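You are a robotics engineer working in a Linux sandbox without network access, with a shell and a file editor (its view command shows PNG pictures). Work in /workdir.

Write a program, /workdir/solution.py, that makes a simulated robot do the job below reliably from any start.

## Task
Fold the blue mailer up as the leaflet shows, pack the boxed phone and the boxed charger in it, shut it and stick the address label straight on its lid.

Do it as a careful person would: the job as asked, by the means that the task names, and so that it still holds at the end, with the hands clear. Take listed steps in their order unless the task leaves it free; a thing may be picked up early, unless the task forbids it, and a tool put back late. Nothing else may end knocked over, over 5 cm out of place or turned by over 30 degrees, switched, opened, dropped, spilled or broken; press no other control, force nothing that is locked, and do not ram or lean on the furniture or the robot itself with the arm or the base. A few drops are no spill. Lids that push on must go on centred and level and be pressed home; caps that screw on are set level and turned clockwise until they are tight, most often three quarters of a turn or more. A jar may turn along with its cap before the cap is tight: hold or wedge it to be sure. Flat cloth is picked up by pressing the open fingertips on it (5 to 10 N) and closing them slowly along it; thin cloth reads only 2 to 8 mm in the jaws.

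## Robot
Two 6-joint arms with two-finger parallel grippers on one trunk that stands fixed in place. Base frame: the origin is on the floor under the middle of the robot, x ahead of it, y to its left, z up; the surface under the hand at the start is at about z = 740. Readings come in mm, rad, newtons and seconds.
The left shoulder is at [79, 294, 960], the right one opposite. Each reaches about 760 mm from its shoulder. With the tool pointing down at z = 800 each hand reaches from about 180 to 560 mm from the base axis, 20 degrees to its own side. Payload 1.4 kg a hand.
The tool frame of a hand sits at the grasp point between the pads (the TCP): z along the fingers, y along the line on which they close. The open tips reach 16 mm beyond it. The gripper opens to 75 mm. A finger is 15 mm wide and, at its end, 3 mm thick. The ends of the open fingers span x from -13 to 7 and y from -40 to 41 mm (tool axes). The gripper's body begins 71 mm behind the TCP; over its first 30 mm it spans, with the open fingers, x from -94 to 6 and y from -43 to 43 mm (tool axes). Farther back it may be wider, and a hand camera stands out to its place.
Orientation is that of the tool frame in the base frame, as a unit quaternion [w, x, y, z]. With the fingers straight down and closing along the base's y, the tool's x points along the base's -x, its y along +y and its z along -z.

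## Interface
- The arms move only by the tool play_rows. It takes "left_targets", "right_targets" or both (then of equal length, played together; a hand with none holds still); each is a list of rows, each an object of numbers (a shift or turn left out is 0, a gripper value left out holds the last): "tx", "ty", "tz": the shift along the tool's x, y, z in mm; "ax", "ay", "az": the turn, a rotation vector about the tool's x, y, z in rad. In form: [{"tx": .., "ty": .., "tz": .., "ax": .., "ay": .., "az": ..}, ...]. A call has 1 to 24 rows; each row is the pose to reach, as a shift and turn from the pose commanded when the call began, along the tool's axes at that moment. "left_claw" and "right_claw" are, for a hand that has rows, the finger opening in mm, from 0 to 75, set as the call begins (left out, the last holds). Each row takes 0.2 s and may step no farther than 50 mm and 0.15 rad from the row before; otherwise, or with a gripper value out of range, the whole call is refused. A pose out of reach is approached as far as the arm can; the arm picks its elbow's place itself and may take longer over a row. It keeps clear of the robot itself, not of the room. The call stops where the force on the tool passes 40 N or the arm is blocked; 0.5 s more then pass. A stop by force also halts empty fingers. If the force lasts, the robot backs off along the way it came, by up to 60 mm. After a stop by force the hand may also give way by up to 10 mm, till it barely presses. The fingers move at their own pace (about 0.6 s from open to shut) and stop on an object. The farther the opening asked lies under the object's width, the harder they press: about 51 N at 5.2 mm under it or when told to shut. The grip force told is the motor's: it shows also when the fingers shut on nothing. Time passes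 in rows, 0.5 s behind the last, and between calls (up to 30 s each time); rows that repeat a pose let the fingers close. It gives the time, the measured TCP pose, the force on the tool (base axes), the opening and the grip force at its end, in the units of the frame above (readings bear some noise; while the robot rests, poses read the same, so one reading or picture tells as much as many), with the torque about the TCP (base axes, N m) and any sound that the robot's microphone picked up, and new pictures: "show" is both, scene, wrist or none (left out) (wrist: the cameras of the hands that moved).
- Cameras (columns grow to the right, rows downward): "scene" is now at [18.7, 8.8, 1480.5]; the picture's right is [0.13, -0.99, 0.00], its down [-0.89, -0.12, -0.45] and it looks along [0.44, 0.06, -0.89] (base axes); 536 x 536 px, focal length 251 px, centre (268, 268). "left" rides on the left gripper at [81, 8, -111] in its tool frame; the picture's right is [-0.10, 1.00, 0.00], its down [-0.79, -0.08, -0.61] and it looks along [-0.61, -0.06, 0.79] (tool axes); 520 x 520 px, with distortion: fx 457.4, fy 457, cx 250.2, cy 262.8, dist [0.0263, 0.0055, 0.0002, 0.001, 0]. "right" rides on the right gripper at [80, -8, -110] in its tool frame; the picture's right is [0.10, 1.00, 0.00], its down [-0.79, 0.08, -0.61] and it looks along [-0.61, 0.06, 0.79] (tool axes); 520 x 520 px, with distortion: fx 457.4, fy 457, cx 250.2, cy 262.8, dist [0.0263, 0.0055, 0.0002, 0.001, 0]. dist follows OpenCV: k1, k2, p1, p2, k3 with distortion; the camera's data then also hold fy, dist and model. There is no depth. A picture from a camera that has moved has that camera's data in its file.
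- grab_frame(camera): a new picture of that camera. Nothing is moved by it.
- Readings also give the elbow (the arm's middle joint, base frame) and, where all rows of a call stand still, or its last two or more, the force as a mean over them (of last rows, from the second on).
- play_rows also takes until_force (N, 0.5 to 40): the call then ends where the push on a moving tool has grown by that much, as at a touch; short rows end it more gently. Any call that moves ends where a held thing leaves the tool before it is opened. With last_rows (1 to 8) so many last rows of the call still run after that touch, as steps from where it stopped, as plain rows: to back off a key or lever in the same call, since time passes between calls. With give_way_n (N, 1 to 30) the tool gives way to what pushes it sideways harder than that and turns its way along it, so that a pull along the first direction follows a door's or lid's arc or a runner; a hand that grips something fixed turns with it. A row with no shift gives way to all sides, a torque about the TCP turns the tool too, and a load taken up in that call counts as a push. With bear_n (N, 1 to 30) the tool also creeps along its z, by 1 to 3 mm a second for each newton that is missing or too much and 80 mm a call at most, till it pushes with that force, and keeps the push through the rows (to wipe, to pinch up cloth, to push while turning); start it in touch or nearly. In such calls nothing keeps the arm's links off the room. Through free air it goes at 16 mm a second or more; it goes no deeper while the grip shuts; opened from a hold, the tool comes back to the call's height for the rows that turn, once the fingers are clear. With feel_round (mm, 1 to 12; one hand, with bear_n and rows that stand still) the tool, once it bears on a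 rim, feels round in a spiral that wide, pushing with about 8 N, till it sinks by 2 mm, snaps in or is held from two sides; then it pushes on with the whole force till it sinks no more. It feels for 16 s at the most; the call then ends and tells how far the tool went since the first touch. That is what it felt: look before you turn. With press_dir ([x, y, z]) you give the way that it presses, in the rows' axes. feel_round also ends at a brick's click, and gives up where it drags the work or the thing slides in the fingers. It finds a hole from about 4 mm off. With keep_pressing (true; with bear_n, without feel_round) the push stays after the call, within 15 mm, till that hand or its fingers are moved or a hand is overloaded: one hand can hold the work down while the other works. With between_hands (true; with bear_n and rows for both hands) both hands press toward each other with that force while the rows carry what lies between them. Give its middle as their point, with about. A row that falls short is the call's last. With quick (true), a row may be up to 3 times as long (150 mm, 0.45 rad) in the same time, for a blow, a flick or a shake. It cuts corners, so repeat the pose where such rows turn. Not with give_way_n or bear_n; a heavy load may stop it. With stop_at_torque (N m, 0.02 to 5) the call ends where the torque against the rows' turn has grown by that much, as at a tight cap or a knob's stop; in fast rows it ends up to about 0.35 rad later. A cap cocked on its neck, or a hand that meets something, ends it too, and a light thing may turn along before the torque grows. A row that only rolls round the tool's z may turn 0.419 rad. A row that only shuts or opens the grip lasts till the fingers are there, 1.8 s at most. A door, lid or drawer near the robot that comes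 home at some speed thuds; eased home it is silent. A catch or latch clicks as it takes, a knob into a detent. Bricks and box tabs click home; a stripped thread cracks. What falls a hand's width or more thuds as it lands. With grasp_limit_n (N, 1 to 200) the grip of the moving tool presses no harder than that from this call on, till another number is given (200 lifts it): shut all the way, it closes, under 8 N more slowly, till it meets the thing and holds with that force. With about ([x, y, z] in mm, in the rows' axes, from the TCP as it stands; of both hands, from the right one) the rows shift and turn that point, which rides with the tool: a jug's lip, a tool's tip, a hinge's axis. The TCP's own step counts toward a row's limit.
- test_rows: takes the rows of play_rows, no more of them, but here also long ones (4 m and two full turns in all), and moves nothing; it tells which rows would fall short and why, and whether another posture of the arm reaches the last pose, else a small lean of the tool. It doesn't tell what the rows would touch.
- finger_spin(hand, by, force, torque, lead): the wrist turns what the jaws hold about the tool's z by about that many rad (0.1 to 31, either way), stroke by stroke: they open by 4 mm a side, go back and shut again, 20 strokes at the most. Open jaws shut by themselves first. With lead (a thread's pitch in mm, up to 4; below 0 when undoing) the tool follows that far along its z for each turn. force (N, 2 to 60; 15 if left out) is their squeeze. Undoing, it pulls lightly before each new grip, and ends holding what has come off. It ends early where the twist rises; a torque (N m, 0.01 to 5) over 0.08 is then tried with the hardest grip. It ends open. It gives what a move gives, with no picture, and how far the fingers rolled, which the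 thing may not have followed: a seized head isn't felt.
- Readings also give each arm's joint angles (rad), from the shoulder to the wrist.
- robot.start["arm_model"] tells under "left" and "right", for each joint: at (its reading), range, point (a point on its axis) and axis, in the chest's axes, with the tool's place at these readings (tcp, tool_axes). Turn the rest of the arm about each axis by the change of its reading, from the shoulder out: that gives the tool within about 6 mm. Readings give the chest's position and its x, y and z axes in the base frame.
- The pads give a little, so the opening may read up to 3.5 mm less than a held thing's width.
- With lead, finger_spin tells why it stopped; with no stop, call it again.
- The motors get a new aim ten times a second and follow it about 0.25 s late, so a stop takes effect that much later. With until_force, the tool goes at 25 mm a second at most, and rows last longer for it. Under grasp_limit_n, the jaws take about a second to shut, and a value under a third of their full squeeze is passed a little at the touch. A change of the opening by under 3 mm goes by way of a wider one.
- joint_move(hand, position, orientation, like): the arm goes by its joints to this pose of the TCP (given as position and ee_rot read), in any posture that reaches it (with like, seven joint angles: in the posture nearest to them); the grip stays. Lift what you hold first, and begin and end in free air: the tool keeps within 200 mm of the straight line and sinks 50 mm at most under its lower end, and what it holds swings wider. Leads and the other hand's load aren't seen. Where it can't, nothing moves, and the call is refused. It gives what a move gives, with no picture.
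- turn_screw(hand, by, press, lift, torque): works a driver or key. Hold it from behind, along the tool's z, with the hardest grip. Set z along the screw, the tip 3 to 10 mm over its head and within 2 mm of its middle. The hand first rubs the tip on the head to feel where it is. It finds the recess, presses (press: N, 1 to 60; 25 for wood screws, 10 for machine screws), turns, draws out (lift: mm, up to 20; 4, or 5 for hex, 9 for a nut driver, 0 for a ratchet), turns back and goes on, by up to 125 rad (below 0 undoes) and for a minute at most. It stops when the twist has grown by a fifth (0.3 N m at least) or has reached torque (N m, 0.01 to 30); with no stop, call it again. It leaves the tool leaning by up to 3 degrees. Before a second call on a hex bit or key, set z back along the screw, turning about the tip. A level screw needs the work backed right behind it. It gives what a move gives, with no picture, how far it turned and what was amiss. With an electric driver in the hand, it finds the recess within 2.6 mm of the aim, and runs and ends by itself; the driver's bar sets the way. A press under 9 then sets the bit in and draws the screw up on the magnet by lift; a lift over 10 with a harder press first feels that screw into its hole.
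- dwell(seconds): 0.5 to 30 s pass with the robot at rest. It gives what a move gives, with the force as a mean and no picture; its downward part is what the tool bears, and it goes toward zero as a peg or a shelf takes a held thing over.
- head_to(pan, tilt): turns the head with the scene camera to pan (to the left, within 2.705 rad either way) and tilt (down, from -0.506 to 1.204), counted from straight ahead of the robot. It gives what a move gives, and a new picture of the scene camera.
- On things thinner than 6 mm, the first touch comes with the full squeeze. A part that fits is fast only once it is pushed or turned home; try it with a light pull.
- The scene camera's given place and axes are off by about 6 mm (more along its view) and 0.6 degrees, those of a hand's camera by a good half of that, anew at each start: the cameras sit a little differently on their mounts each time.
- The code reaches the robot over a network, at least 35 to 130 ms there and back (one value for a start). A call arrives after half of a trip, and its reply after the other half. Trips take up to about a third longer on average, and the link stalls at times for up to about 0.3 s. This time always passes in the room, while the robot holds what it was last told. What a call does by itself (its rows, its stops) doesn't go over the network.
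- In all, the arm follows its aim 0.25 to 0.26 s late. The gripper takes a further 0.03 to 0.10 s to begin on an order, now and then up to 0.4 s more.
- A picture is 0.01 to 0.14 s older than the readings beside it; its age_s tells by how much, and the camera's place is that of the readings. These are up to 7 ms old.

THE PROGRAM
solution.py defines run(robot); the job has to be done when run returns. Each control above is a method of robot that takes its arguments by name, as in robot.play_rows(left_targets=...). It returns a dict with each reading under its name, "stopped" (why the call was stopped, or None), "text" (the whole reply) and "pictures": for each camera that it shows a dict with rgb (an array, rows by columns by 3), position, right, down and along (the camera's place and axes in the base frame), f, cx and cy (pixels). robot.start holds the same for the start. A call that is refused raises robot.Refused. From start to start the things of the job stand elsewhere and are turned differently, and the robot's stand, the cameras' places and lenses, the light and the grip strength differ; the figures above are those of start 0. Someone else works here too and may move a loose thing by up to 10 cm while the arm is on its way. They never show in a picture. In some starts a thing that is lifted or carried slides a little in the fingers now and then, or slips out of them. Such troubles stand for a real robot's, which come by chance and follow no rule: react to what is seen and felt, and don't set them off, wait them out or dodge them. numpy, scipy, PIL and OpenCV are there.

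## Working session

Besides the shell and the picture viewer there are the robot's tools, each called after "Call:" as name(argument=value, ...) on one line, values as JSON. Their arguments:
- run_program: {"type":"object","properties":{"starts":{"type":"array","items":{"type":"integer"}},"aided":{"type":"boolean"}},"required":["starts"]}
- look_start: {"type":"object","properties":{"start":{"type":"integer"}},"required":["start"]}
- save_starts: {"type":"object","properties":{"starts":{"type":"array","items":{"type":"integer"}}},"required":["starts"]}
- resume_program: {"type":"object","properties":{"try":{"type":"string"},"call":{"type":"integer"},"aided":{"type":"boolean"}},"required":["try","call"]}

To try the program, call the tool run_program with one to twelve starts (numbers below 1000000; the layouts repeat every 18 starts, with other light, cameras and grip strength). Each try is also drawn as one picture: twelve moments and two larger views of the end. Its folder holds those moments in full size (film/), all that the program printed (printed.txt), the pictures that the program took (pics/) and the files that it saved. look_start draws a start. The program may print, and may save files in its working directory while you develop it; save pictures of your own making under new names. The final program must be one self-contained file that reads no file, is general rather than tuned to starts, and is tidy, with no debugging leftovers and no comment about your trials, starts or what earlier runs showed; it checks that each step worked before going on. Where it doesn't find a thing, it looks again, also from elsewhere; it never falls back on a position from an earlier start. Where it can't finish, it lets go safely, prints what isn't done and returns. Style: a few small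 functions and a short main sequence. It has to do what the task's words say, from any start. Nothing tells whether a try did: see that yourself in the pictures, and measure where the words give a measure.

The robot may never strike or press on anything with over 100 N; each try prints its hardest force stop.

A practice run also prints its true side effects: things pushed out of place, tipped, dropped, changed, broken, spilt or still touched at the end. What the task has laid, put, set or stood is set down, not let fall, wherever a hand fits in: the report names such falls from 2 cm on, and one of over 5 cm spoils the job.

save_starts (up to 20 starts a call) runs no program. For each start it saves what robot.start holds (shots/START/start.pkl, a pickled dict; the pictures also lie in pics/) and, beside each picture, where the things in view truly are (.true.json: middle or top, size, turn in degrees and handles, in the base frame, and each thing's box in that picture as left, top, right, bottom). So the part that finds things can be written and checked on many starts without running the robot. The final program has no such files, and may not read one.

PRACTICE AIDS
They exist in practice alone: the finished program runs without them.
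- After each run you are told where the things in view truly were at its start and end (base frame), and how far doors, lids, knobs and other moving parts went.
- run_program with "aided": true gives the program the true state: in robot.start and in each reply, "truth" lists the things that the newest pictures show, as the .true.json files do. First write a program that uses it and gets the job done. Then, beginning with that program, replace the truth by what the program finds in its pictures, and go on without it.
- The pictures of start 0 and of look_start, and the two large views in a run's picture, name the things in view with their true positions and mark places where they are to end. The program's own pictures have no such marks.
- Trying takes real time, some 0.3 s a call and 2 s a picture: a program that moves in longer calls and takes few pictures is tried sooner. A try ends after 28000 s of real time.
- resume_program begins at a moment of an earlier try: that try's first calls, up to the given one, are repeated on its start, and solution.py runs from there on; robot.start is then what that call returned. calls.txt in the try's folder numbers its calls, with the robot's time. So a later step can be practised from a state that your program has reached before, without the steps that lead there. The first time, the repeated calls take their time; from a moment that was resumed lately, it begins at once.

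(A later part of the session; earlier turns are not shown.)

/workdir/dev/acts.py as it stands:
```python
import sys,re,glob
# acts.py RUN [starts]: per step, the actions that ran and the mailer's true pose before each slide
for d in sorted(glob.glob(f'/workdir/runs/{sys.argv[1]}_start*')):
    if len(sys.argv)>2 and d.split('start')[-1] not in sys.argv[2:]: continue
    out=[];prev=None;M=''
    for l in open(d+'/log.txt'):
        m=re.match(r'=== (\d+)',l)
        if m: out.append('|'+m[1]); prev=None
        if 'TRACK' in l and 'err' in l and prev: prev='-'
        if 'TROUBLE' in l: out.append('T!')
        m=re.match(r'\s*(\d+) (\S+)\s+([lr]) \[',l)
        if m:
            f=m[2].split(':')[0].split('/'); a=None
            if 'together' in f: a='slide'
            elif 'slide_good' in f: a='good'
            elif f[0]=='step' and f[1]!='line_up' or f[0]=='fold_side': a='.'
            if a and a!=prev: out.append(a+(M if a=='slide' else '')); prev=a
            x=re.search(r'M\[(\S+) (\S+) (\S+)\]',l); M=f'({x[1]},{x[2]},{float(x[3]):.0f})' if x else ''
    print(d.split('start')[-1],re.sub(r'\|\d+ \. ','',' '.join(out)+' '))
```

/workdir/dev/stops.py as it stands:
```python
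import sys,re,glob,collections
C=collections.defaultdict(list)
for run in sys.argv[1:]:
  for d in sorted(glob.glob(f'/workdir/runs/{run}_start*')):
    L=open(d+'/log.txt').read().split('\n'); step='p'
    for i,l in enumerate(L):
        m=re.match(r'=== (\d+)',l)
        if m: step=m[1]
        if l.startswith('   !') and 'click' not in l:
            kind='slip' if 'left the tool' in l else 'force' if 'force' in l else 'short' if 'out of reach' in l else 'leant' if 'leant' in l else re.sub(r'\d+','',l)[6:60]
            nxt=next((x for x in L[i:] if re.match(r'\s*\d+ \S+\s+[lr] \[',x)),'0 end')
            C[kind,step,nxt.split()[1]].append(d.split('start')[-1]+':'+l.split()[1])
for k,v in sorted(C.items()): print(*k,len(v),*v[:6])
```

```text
truly, at the start (base frame, mm): blue mailer middle [390.0, 119.0, 741.0], turned -62.0 degrees; boxed phone middle [291.0, -231.0, 749.0], turned 127.0 degrees; blue mailer inside top [393.0, 121.0, 743.0], turned -62.0 degrees; boxed charger middle [499.0, -257.0, 750.0], turned -146.0 degrees; address label middle [327.0, 424.0, 815.0], turned -105.0 degrees; blue mailer left front ear middle [265.0, 179.0, 741.0], turned to -0.0 degrees (shut 90.0, open 0.0); blue mailer front wall middle [317.0, 80.0, 741.0], turned to 0.0 degrees (shut 90.0, open 0.0); blue mailer left outer wall middle [330.0, 229.0, 741.0], turned to -0.0 degrees (shut 90.0, open 0.0); blue mailer right front ear middle [371.0, -19.0, 741.0], turned to -0.0 degrees (shut 90.0, open 0.0); blue mailer left wall top middle [314.0, 260.0, 741.0], turned to -0.0 degrees (shut 90.0, open 0.0); blue mailer left inner wall middle [298.0, 289.0, 741.0], turned to -0.0 degrees (shut 90.0, open 0.0); blue mailer left back ear middle [408.0, 257.0, 741.0], turned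 to 0.0 degrees (shut 90.0, open 0.0); blue mailer back wall middle [463.0, 158.0, 741.0], turned to -0.0 degrees (shut 90.0, open 0.0); blue mailer right outer wall middle [449.0, 9.0, 741.0], turned to -0.0 degrees (shut 90.0, open 0.0); blue mailer right wall top middle [466.0, -22.0, 741.0], turned to -0.0 degrees (shut 90.0, open 0.0); blue mailer right inner wall middle [482.0, -52.0, 741.0], turned to -0.0 degrees (shut 90.0, open 0.0)
truly, at the end (base frame, mm): blue mailer middle [373.0, 34.0, 741.0], turned -114.0 degrees; address label middle [365.0, 18.0, 804.0], turned -114.0 degrees; label feeder middle [369.0, 413.0, 777.0], turned -105.0 degrees; blue mailer left wall top middle [410.0, 116.0, 805.0], turned to 89.4 degrees (shut 90.0, open 0.0); blue mailer left front ear middle [380.0, 129.0, 774.0], turned to 89.5 degrees (shut 90.0, open 0.0); blue mailer right wall top middle [336.0, -48.0, 805.0], turned to 84.2 degrees (shut 90.0, open 0.0); blue mailer left lid wing middle [408.0, 108.0, 779.0], turned to 89.1 degrees (shut 90.0, open 0.0); blue mailer left outer wall middle [411.0, 119.0, 773.0], turned to 89.6 degrees (shut 90.0, open 0.0); blue mailer left inner wall middle [408.0, 113.0, 774.0], turned to 89.9 degrees (shut 90.0, open 0.0); blue mailer right outer wall middle [335.0, -52.0, 773.0], turned to 89.6 degrees (shut 90.0, open 0.0); blue mailer front wall middle [323.0, 56.0, 773.0], turned to 83.7 degrees (shut 90.0, open 0.0); blue mailer right inner wall middle [338.0, -45.0, 775.0], turned to 95.1 degrees (shut 90.0, open 0.0); blue mailer tuck flap middle [328.0, 54.0, 772.0], turned to 88.0 degrees (shut 90.0, open 0.0); blue mailer right front ear middle [307.0, -35.0, 774.0], turned to 89.4 degrees (shut 90.0, open 0.0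); blue mailer lid middle [373.0, 34.0, 802.0], turned to 91.4 degrees (shut 90.0, open 0.0); blue mailer back wall middle [419.0, 13.0, 773.0], turned to 91.2 degrees (shut 90.0, open 0.0)
truly, parts that move: blue mailer left front ear turns from 90 (shut) to 0 (open) degrees: -0 at the start, -24.2 to 172 on the way, 89.5 at the end; blue mailer front wall turns from 90 (shut) to 0 (open) degrees: 0 at the start, 0 to 148.2 on the way, 83.7 at the end; blue mailer left outer wall turns from 90 (shut) to 0 (open) degrees: -0 at the start, -0.1 to 92 on the way, 89.6 at the end; blue mailer right front ear turns from 90 (shut) to 0 (open) degrees: -0 at the start, -24.2 to 172 on the way, 89.4 at the end; blue mailer left wall top turns from 90 (shut) to 0 (open) degrees: -0 at the start, -1.5 to 90.1 on the way, 89.4 at the end; blue mailer left inner wall turns from 90 (shut) to 0 (open) degrees: -0 at the start, -0 to 104.4 on the way, 89.9 at the end; blue mailer left back ear turns from 90 (shut) to 0 (open) degrees: 0 at the start, -27.2 to 166.1 on the way, 90 at the end; blue mailer back wall turns from 90 (shut) to 0 (open) degrees: -0 at the start, -0.4 to 148.6 on the way, 91.2 at the end
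END 765 M[373 34 -24.1] lfe=90 F=84 lo=90 rfe=89 lt=89 li=90 lbe=90 B=91 ro=90 rt=84 ri=95 rbe=90 lw=89 Lid=91 Tk=88 rw=89

start 176: the program ran to its end; ended at 1476 s after 801 calls; force stops 1, the hardest at 40 N; side effects: none; picture: runs/102_start176/film.png
truly, at the start (base frame, mm): blue mailer middle [403.0, 11.0, 741.0], turned -111.0 degrees; boxed phone middle [408.0, -277.0, 749.0], turned -83.0 degrees; blue mailer inside top [407.0, 10.0, 743.0], turned -111.0 degrees; boxed charger middle [563.0, -248.0, 750.0], turned -2.0 degrees; address label middle [356.0, 364.0, 815.0], turned -72.0 degrees; blue mailer right wall top middle [345.0, -138.0, 741.0], turned to -0.0 degrees (shut 90.0, open 0.0); blue mailer right inner wall middle [333.0, -169.0, 741.0], turned to -0.0 degrees (shut 90.0, open 0.0); blue mailer right outer wall middle [358.0, -105.0, 741.0], turned to -0.0 degrees (shut 90.0, open 0.0); blue mailer right front ear middle [286.0, -64.0, 741.0], turned to -0.0 degrees (shut 90.0, open 0.0); blue mailer right back ear middle [438.0, -123.0, 741.0], turned to 0.0 degrees (shut 90.0, open 0.0); blue mailer left front ear middle [368.0, 146.0, 741.0], turned to -0.0 degrees (shut 90.0, open 0.0); blue mailer front wall middle [326.0, 41.0, 741.0], turned to 0.0 degrees (shut 90.0, open 0.0); blue mailer left outer wall middle [448.0, 128.0, 741.0], turned to -0.0 degrees (shut 90.0, open 0.0); blue mailer right lid wing middle [518.0, -147.0, 741.0], turned to 0.0 degrees (shut 90.0, open 0.0); blue mailer back wall middle [481.0, -19.0, 741.0], turned to -0.0 degrees (shut 90.0, open 0.0); blue mailer left wall top middle [461.0, 160.0, 741.0], turned to -0.0 degrees (shut 90.0, open 0.0)
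truly, at the end (base frame, mm): blue mailer middle [380.0, 19.0, 741.0], turned -87.0 degrees; address label middle [387.0, -1.0, 804.0], turned -87.0 degrees; label feeder middle [397.0, 377.0, 777.0], turned -72.0 degrees; blue mailer left wall top middle [375.0, 109.0, 805.0], turned to 84.5 degrees (shut 90.0, open 0.0); blue mailer left front ear middle [342.0, 107.0, 774.0], turned to 89.4 degrees (shut 90.0, open 0.0); blue mailer left outer wall middle [375.0, 113.0, 773.0], turned to 89.6 degrees (shut 90.0, open 0.0); blue mailer left lid wing middle [377.0, 102.0, 779.0], turned to 89.1 degrees (shut 90.0, open 0.0); blue mailer left inner wall middle [375.0, 105.0, 774.0], turned to 94.8 degrees (shut 90.0, open 0.0); blue mailer right wall top middle [385.0, -71.0, 805.0], turned to 86.4 degrees (shut 90.0, open 0.0); blue mailer right front ear middle [353.0, -73.0, 774.0], turned to 89.8 degrees (shut 90.0, open 0.0); blue mailer right outer wall middle [386.0, -74.0, 773.0], turned to 89.6 degrees (shut 90.0, open 0.0); blue mailer right lid wing middle [386.0, -63.0, 779.0], turned to 89.1 degrees (shut 90.0, open 0.0); blue mailer right inner wall middle [385.0, -67.0, 774.0], turned to 92.9 degrees (shut 90.0, open 0.0); blue mailer lid middle [380.0, 19.0, 802.0], turned to 91.4 degrees (shut 90.0, open 0.0); blue mailer front wall middle [325.0, 16.0, 772.0], turned to 83.0 degrees (shut 90.0, open 0.0); blue mailer tuck flap middle [331.0, 16.0, 772.0], turned to 88.0 degrees (shut 90.0, open 0.0)
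truly, parts that move: blue mailer right wall top turns from 90 (shut) to 0 (open) degrees: -0 at the start, -1.7 to 89.3 on the way, 86.4 at the end; blue mailer right inner wall turns from 90 (shut) to 0 (open) degrees: -0 at the start, -0.1 to 110.1 on the way, 92.9 at the end; blue mailer right outer wall turns from 90 (shut) to 0 (open) degrees: -0 at the start, -0.6 to 92 on the way, 89.6 at the end; blue mailer right front ear turns from 90 (shut) to 0 (open) degrees: -0 at the start, -24.6 to 172 on the way, 89.8 at the end; blue mailer right back ear turns from 90 (shut) to 0 (open) degrees: 0 at the start, -26.8 to 172 on the way, 89.5 at the end; blue mailer left front ear turns from 90 (shut) to 0 (open) degrees: -0 at the start, -24.6 to 172 on the way, 89.4 at the end; blue mailer front wall turns from 90 (shut) to 0 (open) degrees: 0 at the start, 0 to 148.3 on the way, 83 at the end; blue mailer left outer wall turns from 90 (shut) to 0 (open) degrees: -0 at the start, -0 to 92.1 on the way, 89.6 at the end
END 801 M[380 19 3.4] rt=86 ri=93 ro=90 rfe=90 rbe=90 lfe=89 F=83 lo=90 rw=89 B=91 lt=84 Lid=91 li=95 lbe=90 lw=89 Tk=88

start 177: the program ran to its end; ended at 1616 s after 853 calls; force stops 1, the hardest at 40 N; side effects: none; picture: runs/102_start177/film.png
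truly, at the start (base frame, mm): blue mailer middle [295.0, 89.0, 741.0], turned -53.0 degrees; boxed phone middle [254.0, -272.0, 749.0], turned 104.0 degrees; blue mailer inside top [299.0, 92.0, 743.0], turned -53.0 degrees; boxed charger middle [449.0, -210.0, 750.0], turned -104.0 degrees; address label middle [293.0, 396.0, 815.0], turned -57.0 degrees; blue mailer right front ear middle [298.0, -50.0, 741.0], turned to -0.0 degrees (shut 90.0, open 0.0); blue mailer right wall top middle [391.0, -39.0, 741.0], turned to -0.0 degrees (shut 90.0, open 0.0); blue mailer right inner wall middle [412.0, -66.0, 741.0], turned to -0.0 degrees (shut 90.0, open 0.0); blue mailer right outer wall middle [370.0, -11.0, 741.0], turned to -0.0 degrees (shut 90.0, open 0.0); blue mailer front wall middle [229.0, 40.0, 741.0], turned to 0.0 degrees (shut 90.0, open 0.0); blue mailer right back ear middle [428.0, 48.0, 741.0], turned to 0.0 degrees (shut 90.0, open 0.0); blue mailer left back ear middle [293.0, 228.0, 741.0], turned to 0.0 degrees (shut 90.0, open 0.0); blue mailer left outer wall middle [220.0, 189.0, 741.0], turned to -0.0 degrees (shut 90.0, open 0.0); blue mailer left wall top middle [200.0, 217.0, 741.0], turned to -0.0 degrees (shut 90.0, open 0.0); blue mailer back wall middle [362.0, 139.0, 741.0], turned to -0.0 degrees (shut 90.0, open 0.0); blue mailer left inner wall middle [179.0, 244.0, 741.0], turned to -0.0 degrees (shut 90.0, open 0.0)
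truly, at the end (base frame, mm): blue mailer middle [360.0, 66.0, 741.0], turned -89.0 degrees; address label middle [359.0, 49.0, 804.0], turned -88.0 degrees; blue mailer left wall top middle [358.0, 157.0, 805.0], turned to 87.7 degrees (shut 90.0, open 0.0); label feeder middle [329.0, 419.0, 777.0], turned -57.0 degrees; blue mailer left front ear middle [325.0, 156.0, 774.0], turned to 89.4 degrees (shut 90.0, open 0.0); blue mailer left outer wall middle [358.0, 160.0, 773.0], turned to 89.6 degrees (shut 90.0, open 0.0); blue mailer left lid wing middle [360.0, 149.0, 779.0], turned to 89.1 degrees (shut 90.0, open 0.0); blue mailer left inner wall middle [358.0, 153.0, 774.0], turned to 91.6 degrees (shut 90.0, open 0.0); blue mailer lid middle [361.0, 66.0, 802.0], turned to 91.4 degrees (shut 90.0, open 0.0); blue mailer front wall middle [305.0, 65.0, 772.0], turned to 83.2 degrees (shut 90.0, open 0.0); blue mailer tuck flap middle [311.0, 65.0, 772.0], turned to 88.0 degrees (shut 90.0, open 0.0); blue mailer right wall top middle [363.0, -24.0, 805.0], turned to 80.2 degrees (shut 90.0, open 0.0); blue mailer right front ear middle [330.0, -25.0, 774.0], turned to 89.4 degrees (shut 90.0, open 0.0); blue mailer back wall middle [411.0, 68.0, 773.0], turned to 91.2 degrees (shut 90.0, open 0.0); blue mailer right outer wall middle [363.0, -27.0, 773.0], turned to 89.6 degrees (shut 90.0, open 0.0); blue mailer right inner wall middle [363.0, -20.0, 775.0], turned to 99.0 degrees (shut 90.0, open 0.0)
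truly, parts that move: blue mailer right front ear turns from 90 (shut) to 0 (open) degrees: -0 at the start, -24.8 to 172 on the way, 89.4 at the end; blue mailer right wall top turns from 90 (shut) to 0 (open) degrees: -0 at the start, -0.3 to 90.5 on the way, 80.2 at the end; blue mailer right inner wall turns from 90 (shut) to 0 (open) degrees: -0 at the start, -0 to 110.1 on the way, 99 at the end; blue mailer right outer wall turns from 90 (shut) to 0 (open) degrees: -0 at the start, -0.7 to 91.9 on the way, 89.6 at the end; blue mailer front wall turns from 90 (shut) to 0 (open) degrees: 0 at the start, 0 to 148.4 on the way, 83.2 at the end; blue mailer right back ear turns from 90 (shut) to 0 (open) degrees: 0 at the start, -27 to 171.2 on the way, 89.5 at the end; blue mailer left back ear turns from 90 (shut) to 0 (open) degrees: 0 at the start, -27 to 172 on the way, 89.5 at the end; blue mailer left outer wall turns from 90 (shut) to 0 (open) degrees: -0 at the start, -0 to 92.1 on the way, 89.6 at the end
END 853 M[360 66 1.6] rfe=89 rt=80 ri=99 ro=90 F=83 rbe=90 lbe=90 lo=90 lt=88 B=91 li=92 rw=89 Lid=91 lw=89 Tk=88 lfe=89

start 185: the program ran to its end; ended at 1750 s after 902 calls; force stops 2, the hardest at 40 N; side effects: none; picture: runs/102_start185/film.png
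truly, at the start (base frame, mm): blue mailer middle [419.0, 102.0, 741.0], turned -121.0 degrees; boxed phone middle [368.0, -188.0, 749.0], turned 177.0 degrees; blue mailer inside top [423.0, 100.0, 743.0], turned -121.0 degrees; boxed charger middle [546.0, -204.0, 750.0], turned 47.0 degrees; address label middle [375.0, 544.0, 815.0], turned -94.0 degrees; blue mailer right inner wall middle [320.0, -65.0, 741.0], turned to -0.0 degrees (shut 90.0, open 0.0); blue mailer front wall middle [348.0, 144.0, 741.0], turned to 0.0 degrees (shut 90.0, open 0.0); blue mailer right wall top middle [338.0, -35.0, 741.0], turned to -0.0 degrees (shut 90.0, open 0.0); blue mailer left front ear middle [407.0, 240.0, 741.0], turned to -0.0 degrees (shut 90.0, open 0.0); blue mailer right outer wall middle [355.0, -5.0, 741.0], turned to -0.0 degrees (shut 90.0, open 0.0); blue mailer right back ear middle [432.0, -36.0, 741.0], turned to 0.0 degrees (shut 90.0, open 0.0); blue mailer left outer wall middle [483.0, 210.0, 741.0], turned to -0.0 degrees (shut 90.0, open 0.0); blue mailer right front ear middle [292.0, 47.0, 741.0], turned to -0.0 degrees (shut 90.0, open 0.0); blue mailer left wall top middle [501.0, 239.0, 741.0], turned to -0.0 degrees (shut 90.0, open 0.0); blue mailer right lid wing middle [507.0, -72.0, 741.0], turned to 0.0 degrees (shut 90.0, open 0.0); blue mailer left inner wall middle [518.0, 269.0, 741.0], turned to -0.0 degrees (shut 90.0, open 0.0)
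truly, at the end (base frame, mm): blue mailer middle [357.0, 67.0, 741.0], turned -106.0 degrees; address label middle [359.0, 48.0, 804.0], turned -106.0 degrees; blue mailer left wall top middle [381.0, 154.0, 805.0], turned to 87.6 degrees (shut 90.0, open 0.0); blue mailer left front ear middle [350.0, 163.0, 774.0], turned to 89.6 degrees (shut 90.0, open 0.0); blue mailer left lid wing middle [380.0, 145.0, 779.0], turned to 91.4 degrees (shut 90.0, open 0.0); blue mailer left outer wall middle [382.0, 157.0, 773.0], turned to 89.6 degrees (shut 90.0, open 0.0); blue mailer left inner wall middle [380.0, 150.0, 774.0], turned to 91.8 degrees (shut 90.0, open 0.0); blue mailer front wall middle [304.0, 82.0, 772.0], turned to 83.2 degrees (shut 90.0, open 0.0); blue mailer lid middle [357.0, 67.0, 802.0], turned to 91.4 degrees (shut 90.0, open 0.0); blue mailer tuck flap middle [310.0, 80.0, 772.0], turned to 88.0 degrees (shut 90.0, open 0.0); blue mailer right wall top middle [333.0, -20.0, 805.0], turned to 84.2 degrees (shut 90.0, open 0.0); blue mailer right outer wall middle [332.0, -23.0, 773.0], turned to 89.6 degrees (shut 90.0, open 0.0); blue mailer right front ear middle [301.0, -11.0, 774.0], turned to 89.4 degrees (shut 90.0, open 0.0); blue mailer right inner wall middle [334.0, -16.0, 775.0], turned to 95.1 degrees (shut 90.0, open 0.0); label feeder middle [418.0, 542.0, 777.0], turned -94.0 degrees; blue mailer back wall middle [406.0, 53.0, 773.0], turned to 91.2 degrees (shut 90.0, open 0.0)
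truly, parts that move: blue mailer right inner wall turns from 90 (shut) to 0 (open) degrees: -0 at the start, -0.1 to 109.3 on the way, 95.1 at the end; blue mailer front wall turns from 90 (shut) to 0 (open) degrees: 0 at the start, 0 to 148.5 on the way, 83.2 at the end; blue mailer right wall top turns from 90 (shut) to 0 (open) degrees: -0 at the start, -1.7 to 90.1 on the way, 84.2 at the end; blue mailer left front ear turns from 90 (shut) to 0 (open) degrees: -0 at the start, -25.2 to 172 on the way, 89.6 at the end; blue mailer right outer wall turns from 90 (shut) to 0 (open) degrees: -0 at the start, -0.8 to 91.9 on the way, 89.6 at the end; blue mailer right back ear turns from 90 (shut) to 0 (open) degrees: 0 at the start, -27.8 to 172 on the way, 89.5 at the end; blue mailer left outer wall turns from 90 (shut) to 0 (open) degrees: -0 at the start, -0 to 91.1 on the way, 89.6 at the end; blue mailer right front ear turns from 90 (shut) to 0 (open) degrees: -0 at the start, -25.2 to 171.1 on the way, 89.4 at the end
END 902 M[357 67 -15.5] ri=95 F=83 rt=84 lfe=90 ro=90 rbe=90 lo=90 rfe=89 lt=88 rw=91 li=92 B=91 Lid=91 Tk=88 lbe=90 lw=91
```

```bash
cd /workdir; grep '^===' runs/102_start166/log.txt; python3 dev/acts.py 102; python3 dev/stops.py 102
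```

```text
=== 0 start the front wall (call 61, clock 123, real 136, cpu 7) M[440 -14 -15.0] 
=== 1 raise the back wall (call 231, clock 428, real 463, cpu 18) M[375 35 -2.0] F=22
=== 2 fold the back wall (call 258, clock 483, real 534, cpu 20) M[375 31 -3.9] F=16 B=37
=== 3 lift the front wall (call 276, clock 524, real 592, cpu 22) M[369 32 -1.9] F=16 lbe=-12 B=85 rbe=-12
=== 4 fold the front wall (call 293, clock 557, real 635, cpu 23) M[368 36 -2.4] F=40 lbe=-10 B=62 rbe=-10
=== 5 fold the left front ear (call 320, clock 606, real 705, cpu 25) M[380 35 -5.4] lfe=-6 F=82 rfe=-6 lbe=-8 B=64 rbe=-8 Lid=-2
=== 6 fold the right front ear (call 350, clock 668, real 773, cpu 26) M[379 35 -5.5] lfe=88 F=82 rfe=-6 lbe=-8 B=64 rbe=-8
=== 7 fold the right back ear (call 386, clock 737, real 859, cpu 28) M[379 35 -5.5] lfe=88 F=82 rfe=89 lbe=-8 B=64 rbe=-8
=== 8 fold the left back ear (call 412, clock 793, real 935, cpu 30) M[378 35 -5.6] lfe=88 F=82 rfe=89 lbe=-8 B=83 rbe=90 rw=12 Tk=-3
=== stop fold the left back ear FAILED Trouble('it does not work') M[378 35 -6.0] lfe=88 F=82 rfe=89 lbe=-8 B=83 rbe=90 rw=12 [{'name': 'address label', 'centre': [462.0, 419.0, 815.0], 'size': [60.0, 80.0, 0.0], 'yaw': -104.0, 'tilt': 0, 'foot_top_z': [815.0, 816.0]}, {'name': 'label feeder', 'centre': [504.0, 409.0, 777.0], 'size': [120.0, 118.0, 75.0], 'yaw': -104.0, 'tilt': 0, 'foot_top_z': [740.0, 815.0]}]
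163 |0 good good slide(463,248,-8) . . . |10 slide(373,61,-3) . . |17 |18 slide(363,57,-1) 
164 |0 good good slide(428,134,17) slide(435,59,20) . . . . |17 |18 
166 |0 good good slide(440,-14,-15) . . . slide(362,31,1) . |8 T! T! T! T! T! T! T! T! 
168 |0 good slide(364,65,33) . . . . . . . |12 slide(345,56,-1) . |17 |18 
169 |0 slide(420,10,11) . slide(362,8,-3) . . . |17 |18 slide(380,7,-4) 
170 |0 good good slide(425,96,13) . . |2 good slide(392,28,-1) . |3 |8 slide(361,27,-2) . . . |17 |18 
171 |0 good good slide(317,37,-30) . . . |10 slide(355,-21,-3) . . |17 |18 
172 |0 good slide(416,26,18) . . . . |10 slide(367,-1,-3) . . |17 |18 
174 |0 good slide(390,119,28) . . . . |17 |18 slide(379,31,-2) 
176 |0 good good slide(403,11,-21) . . . |3 . |10 slide(376,1,-7) . . |17 |18 
177 |0 good slide(295,89,37) . . |1 slide(316,39,18) . |2 good good slide(313,31,-3) . . . |11 slide(355,38,4) . |17 |18 
185 |0 good good slide(419,102,-31) . . . . |10 good good slide(359,55,-7) . . |17 |18 slide(362,65,4) 
force 0 slide_mailer/together:1104 3 164:122 164:146 176:119
force 0 step/pry_front:1155 1 185:159
force 10 fold_side/start_side:1321 1 185:584
force 9 fold_side/start_side:1321 1 177:460
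leant 4 fold_front/fork_front:1230 1 170:276
slip 0 step/pry_front:1156 2 166:159 166:180
slip 10 fold_side/seat_wall:1412 1 177:557
slip 10 fold_side/seat_wall:1413 7 163:504 164:508 169:448 170:553 172:515 177:559
slip 10 fold_side/seat_wall:1420 1 171:493
slip 10 fold_side/seat_wall:1423 3 168:533 172:521 174:480
slip 10 step/fold_side:1394 5 164:503 171:486 172:507 176:528 185:607
slip 10 step/fold_side:1395 1 168:524
slip 10 step/fold_side:1396 1 172:510
slip 16 shut_lid/follow:588 3 163:689 169:632 170:741
slip 18 stick_label/take_label:1681 2 170:768 176:742
slip 3 step/pry_front:1156 2 163:219 168:236
slip 3 step/pry_front:1159 1 166:285
slip 9 fold_side/seat_wall:1412 2 164:434 176:424
slip 9 fold_side/seat_wall:1413 7 164:436 168:456 169:376 170:477 172:413 174:403
slip 9 fold_side/seat_wall:1420 2 169:379 171:397
slip 9 fold_side/seat_wall:1422 1 177:492
slip 9 fold_side/seat_wall:1423 2 164:447 168:462
slip 9 step/fold_side:1394 9 163:399 168:450 170:471 170:472 172:405 174:396
slip 9 step/fold_side:1395 3 163:401 172:407 177:484
slip 9 step/fold_side:1396 1 168:453
```

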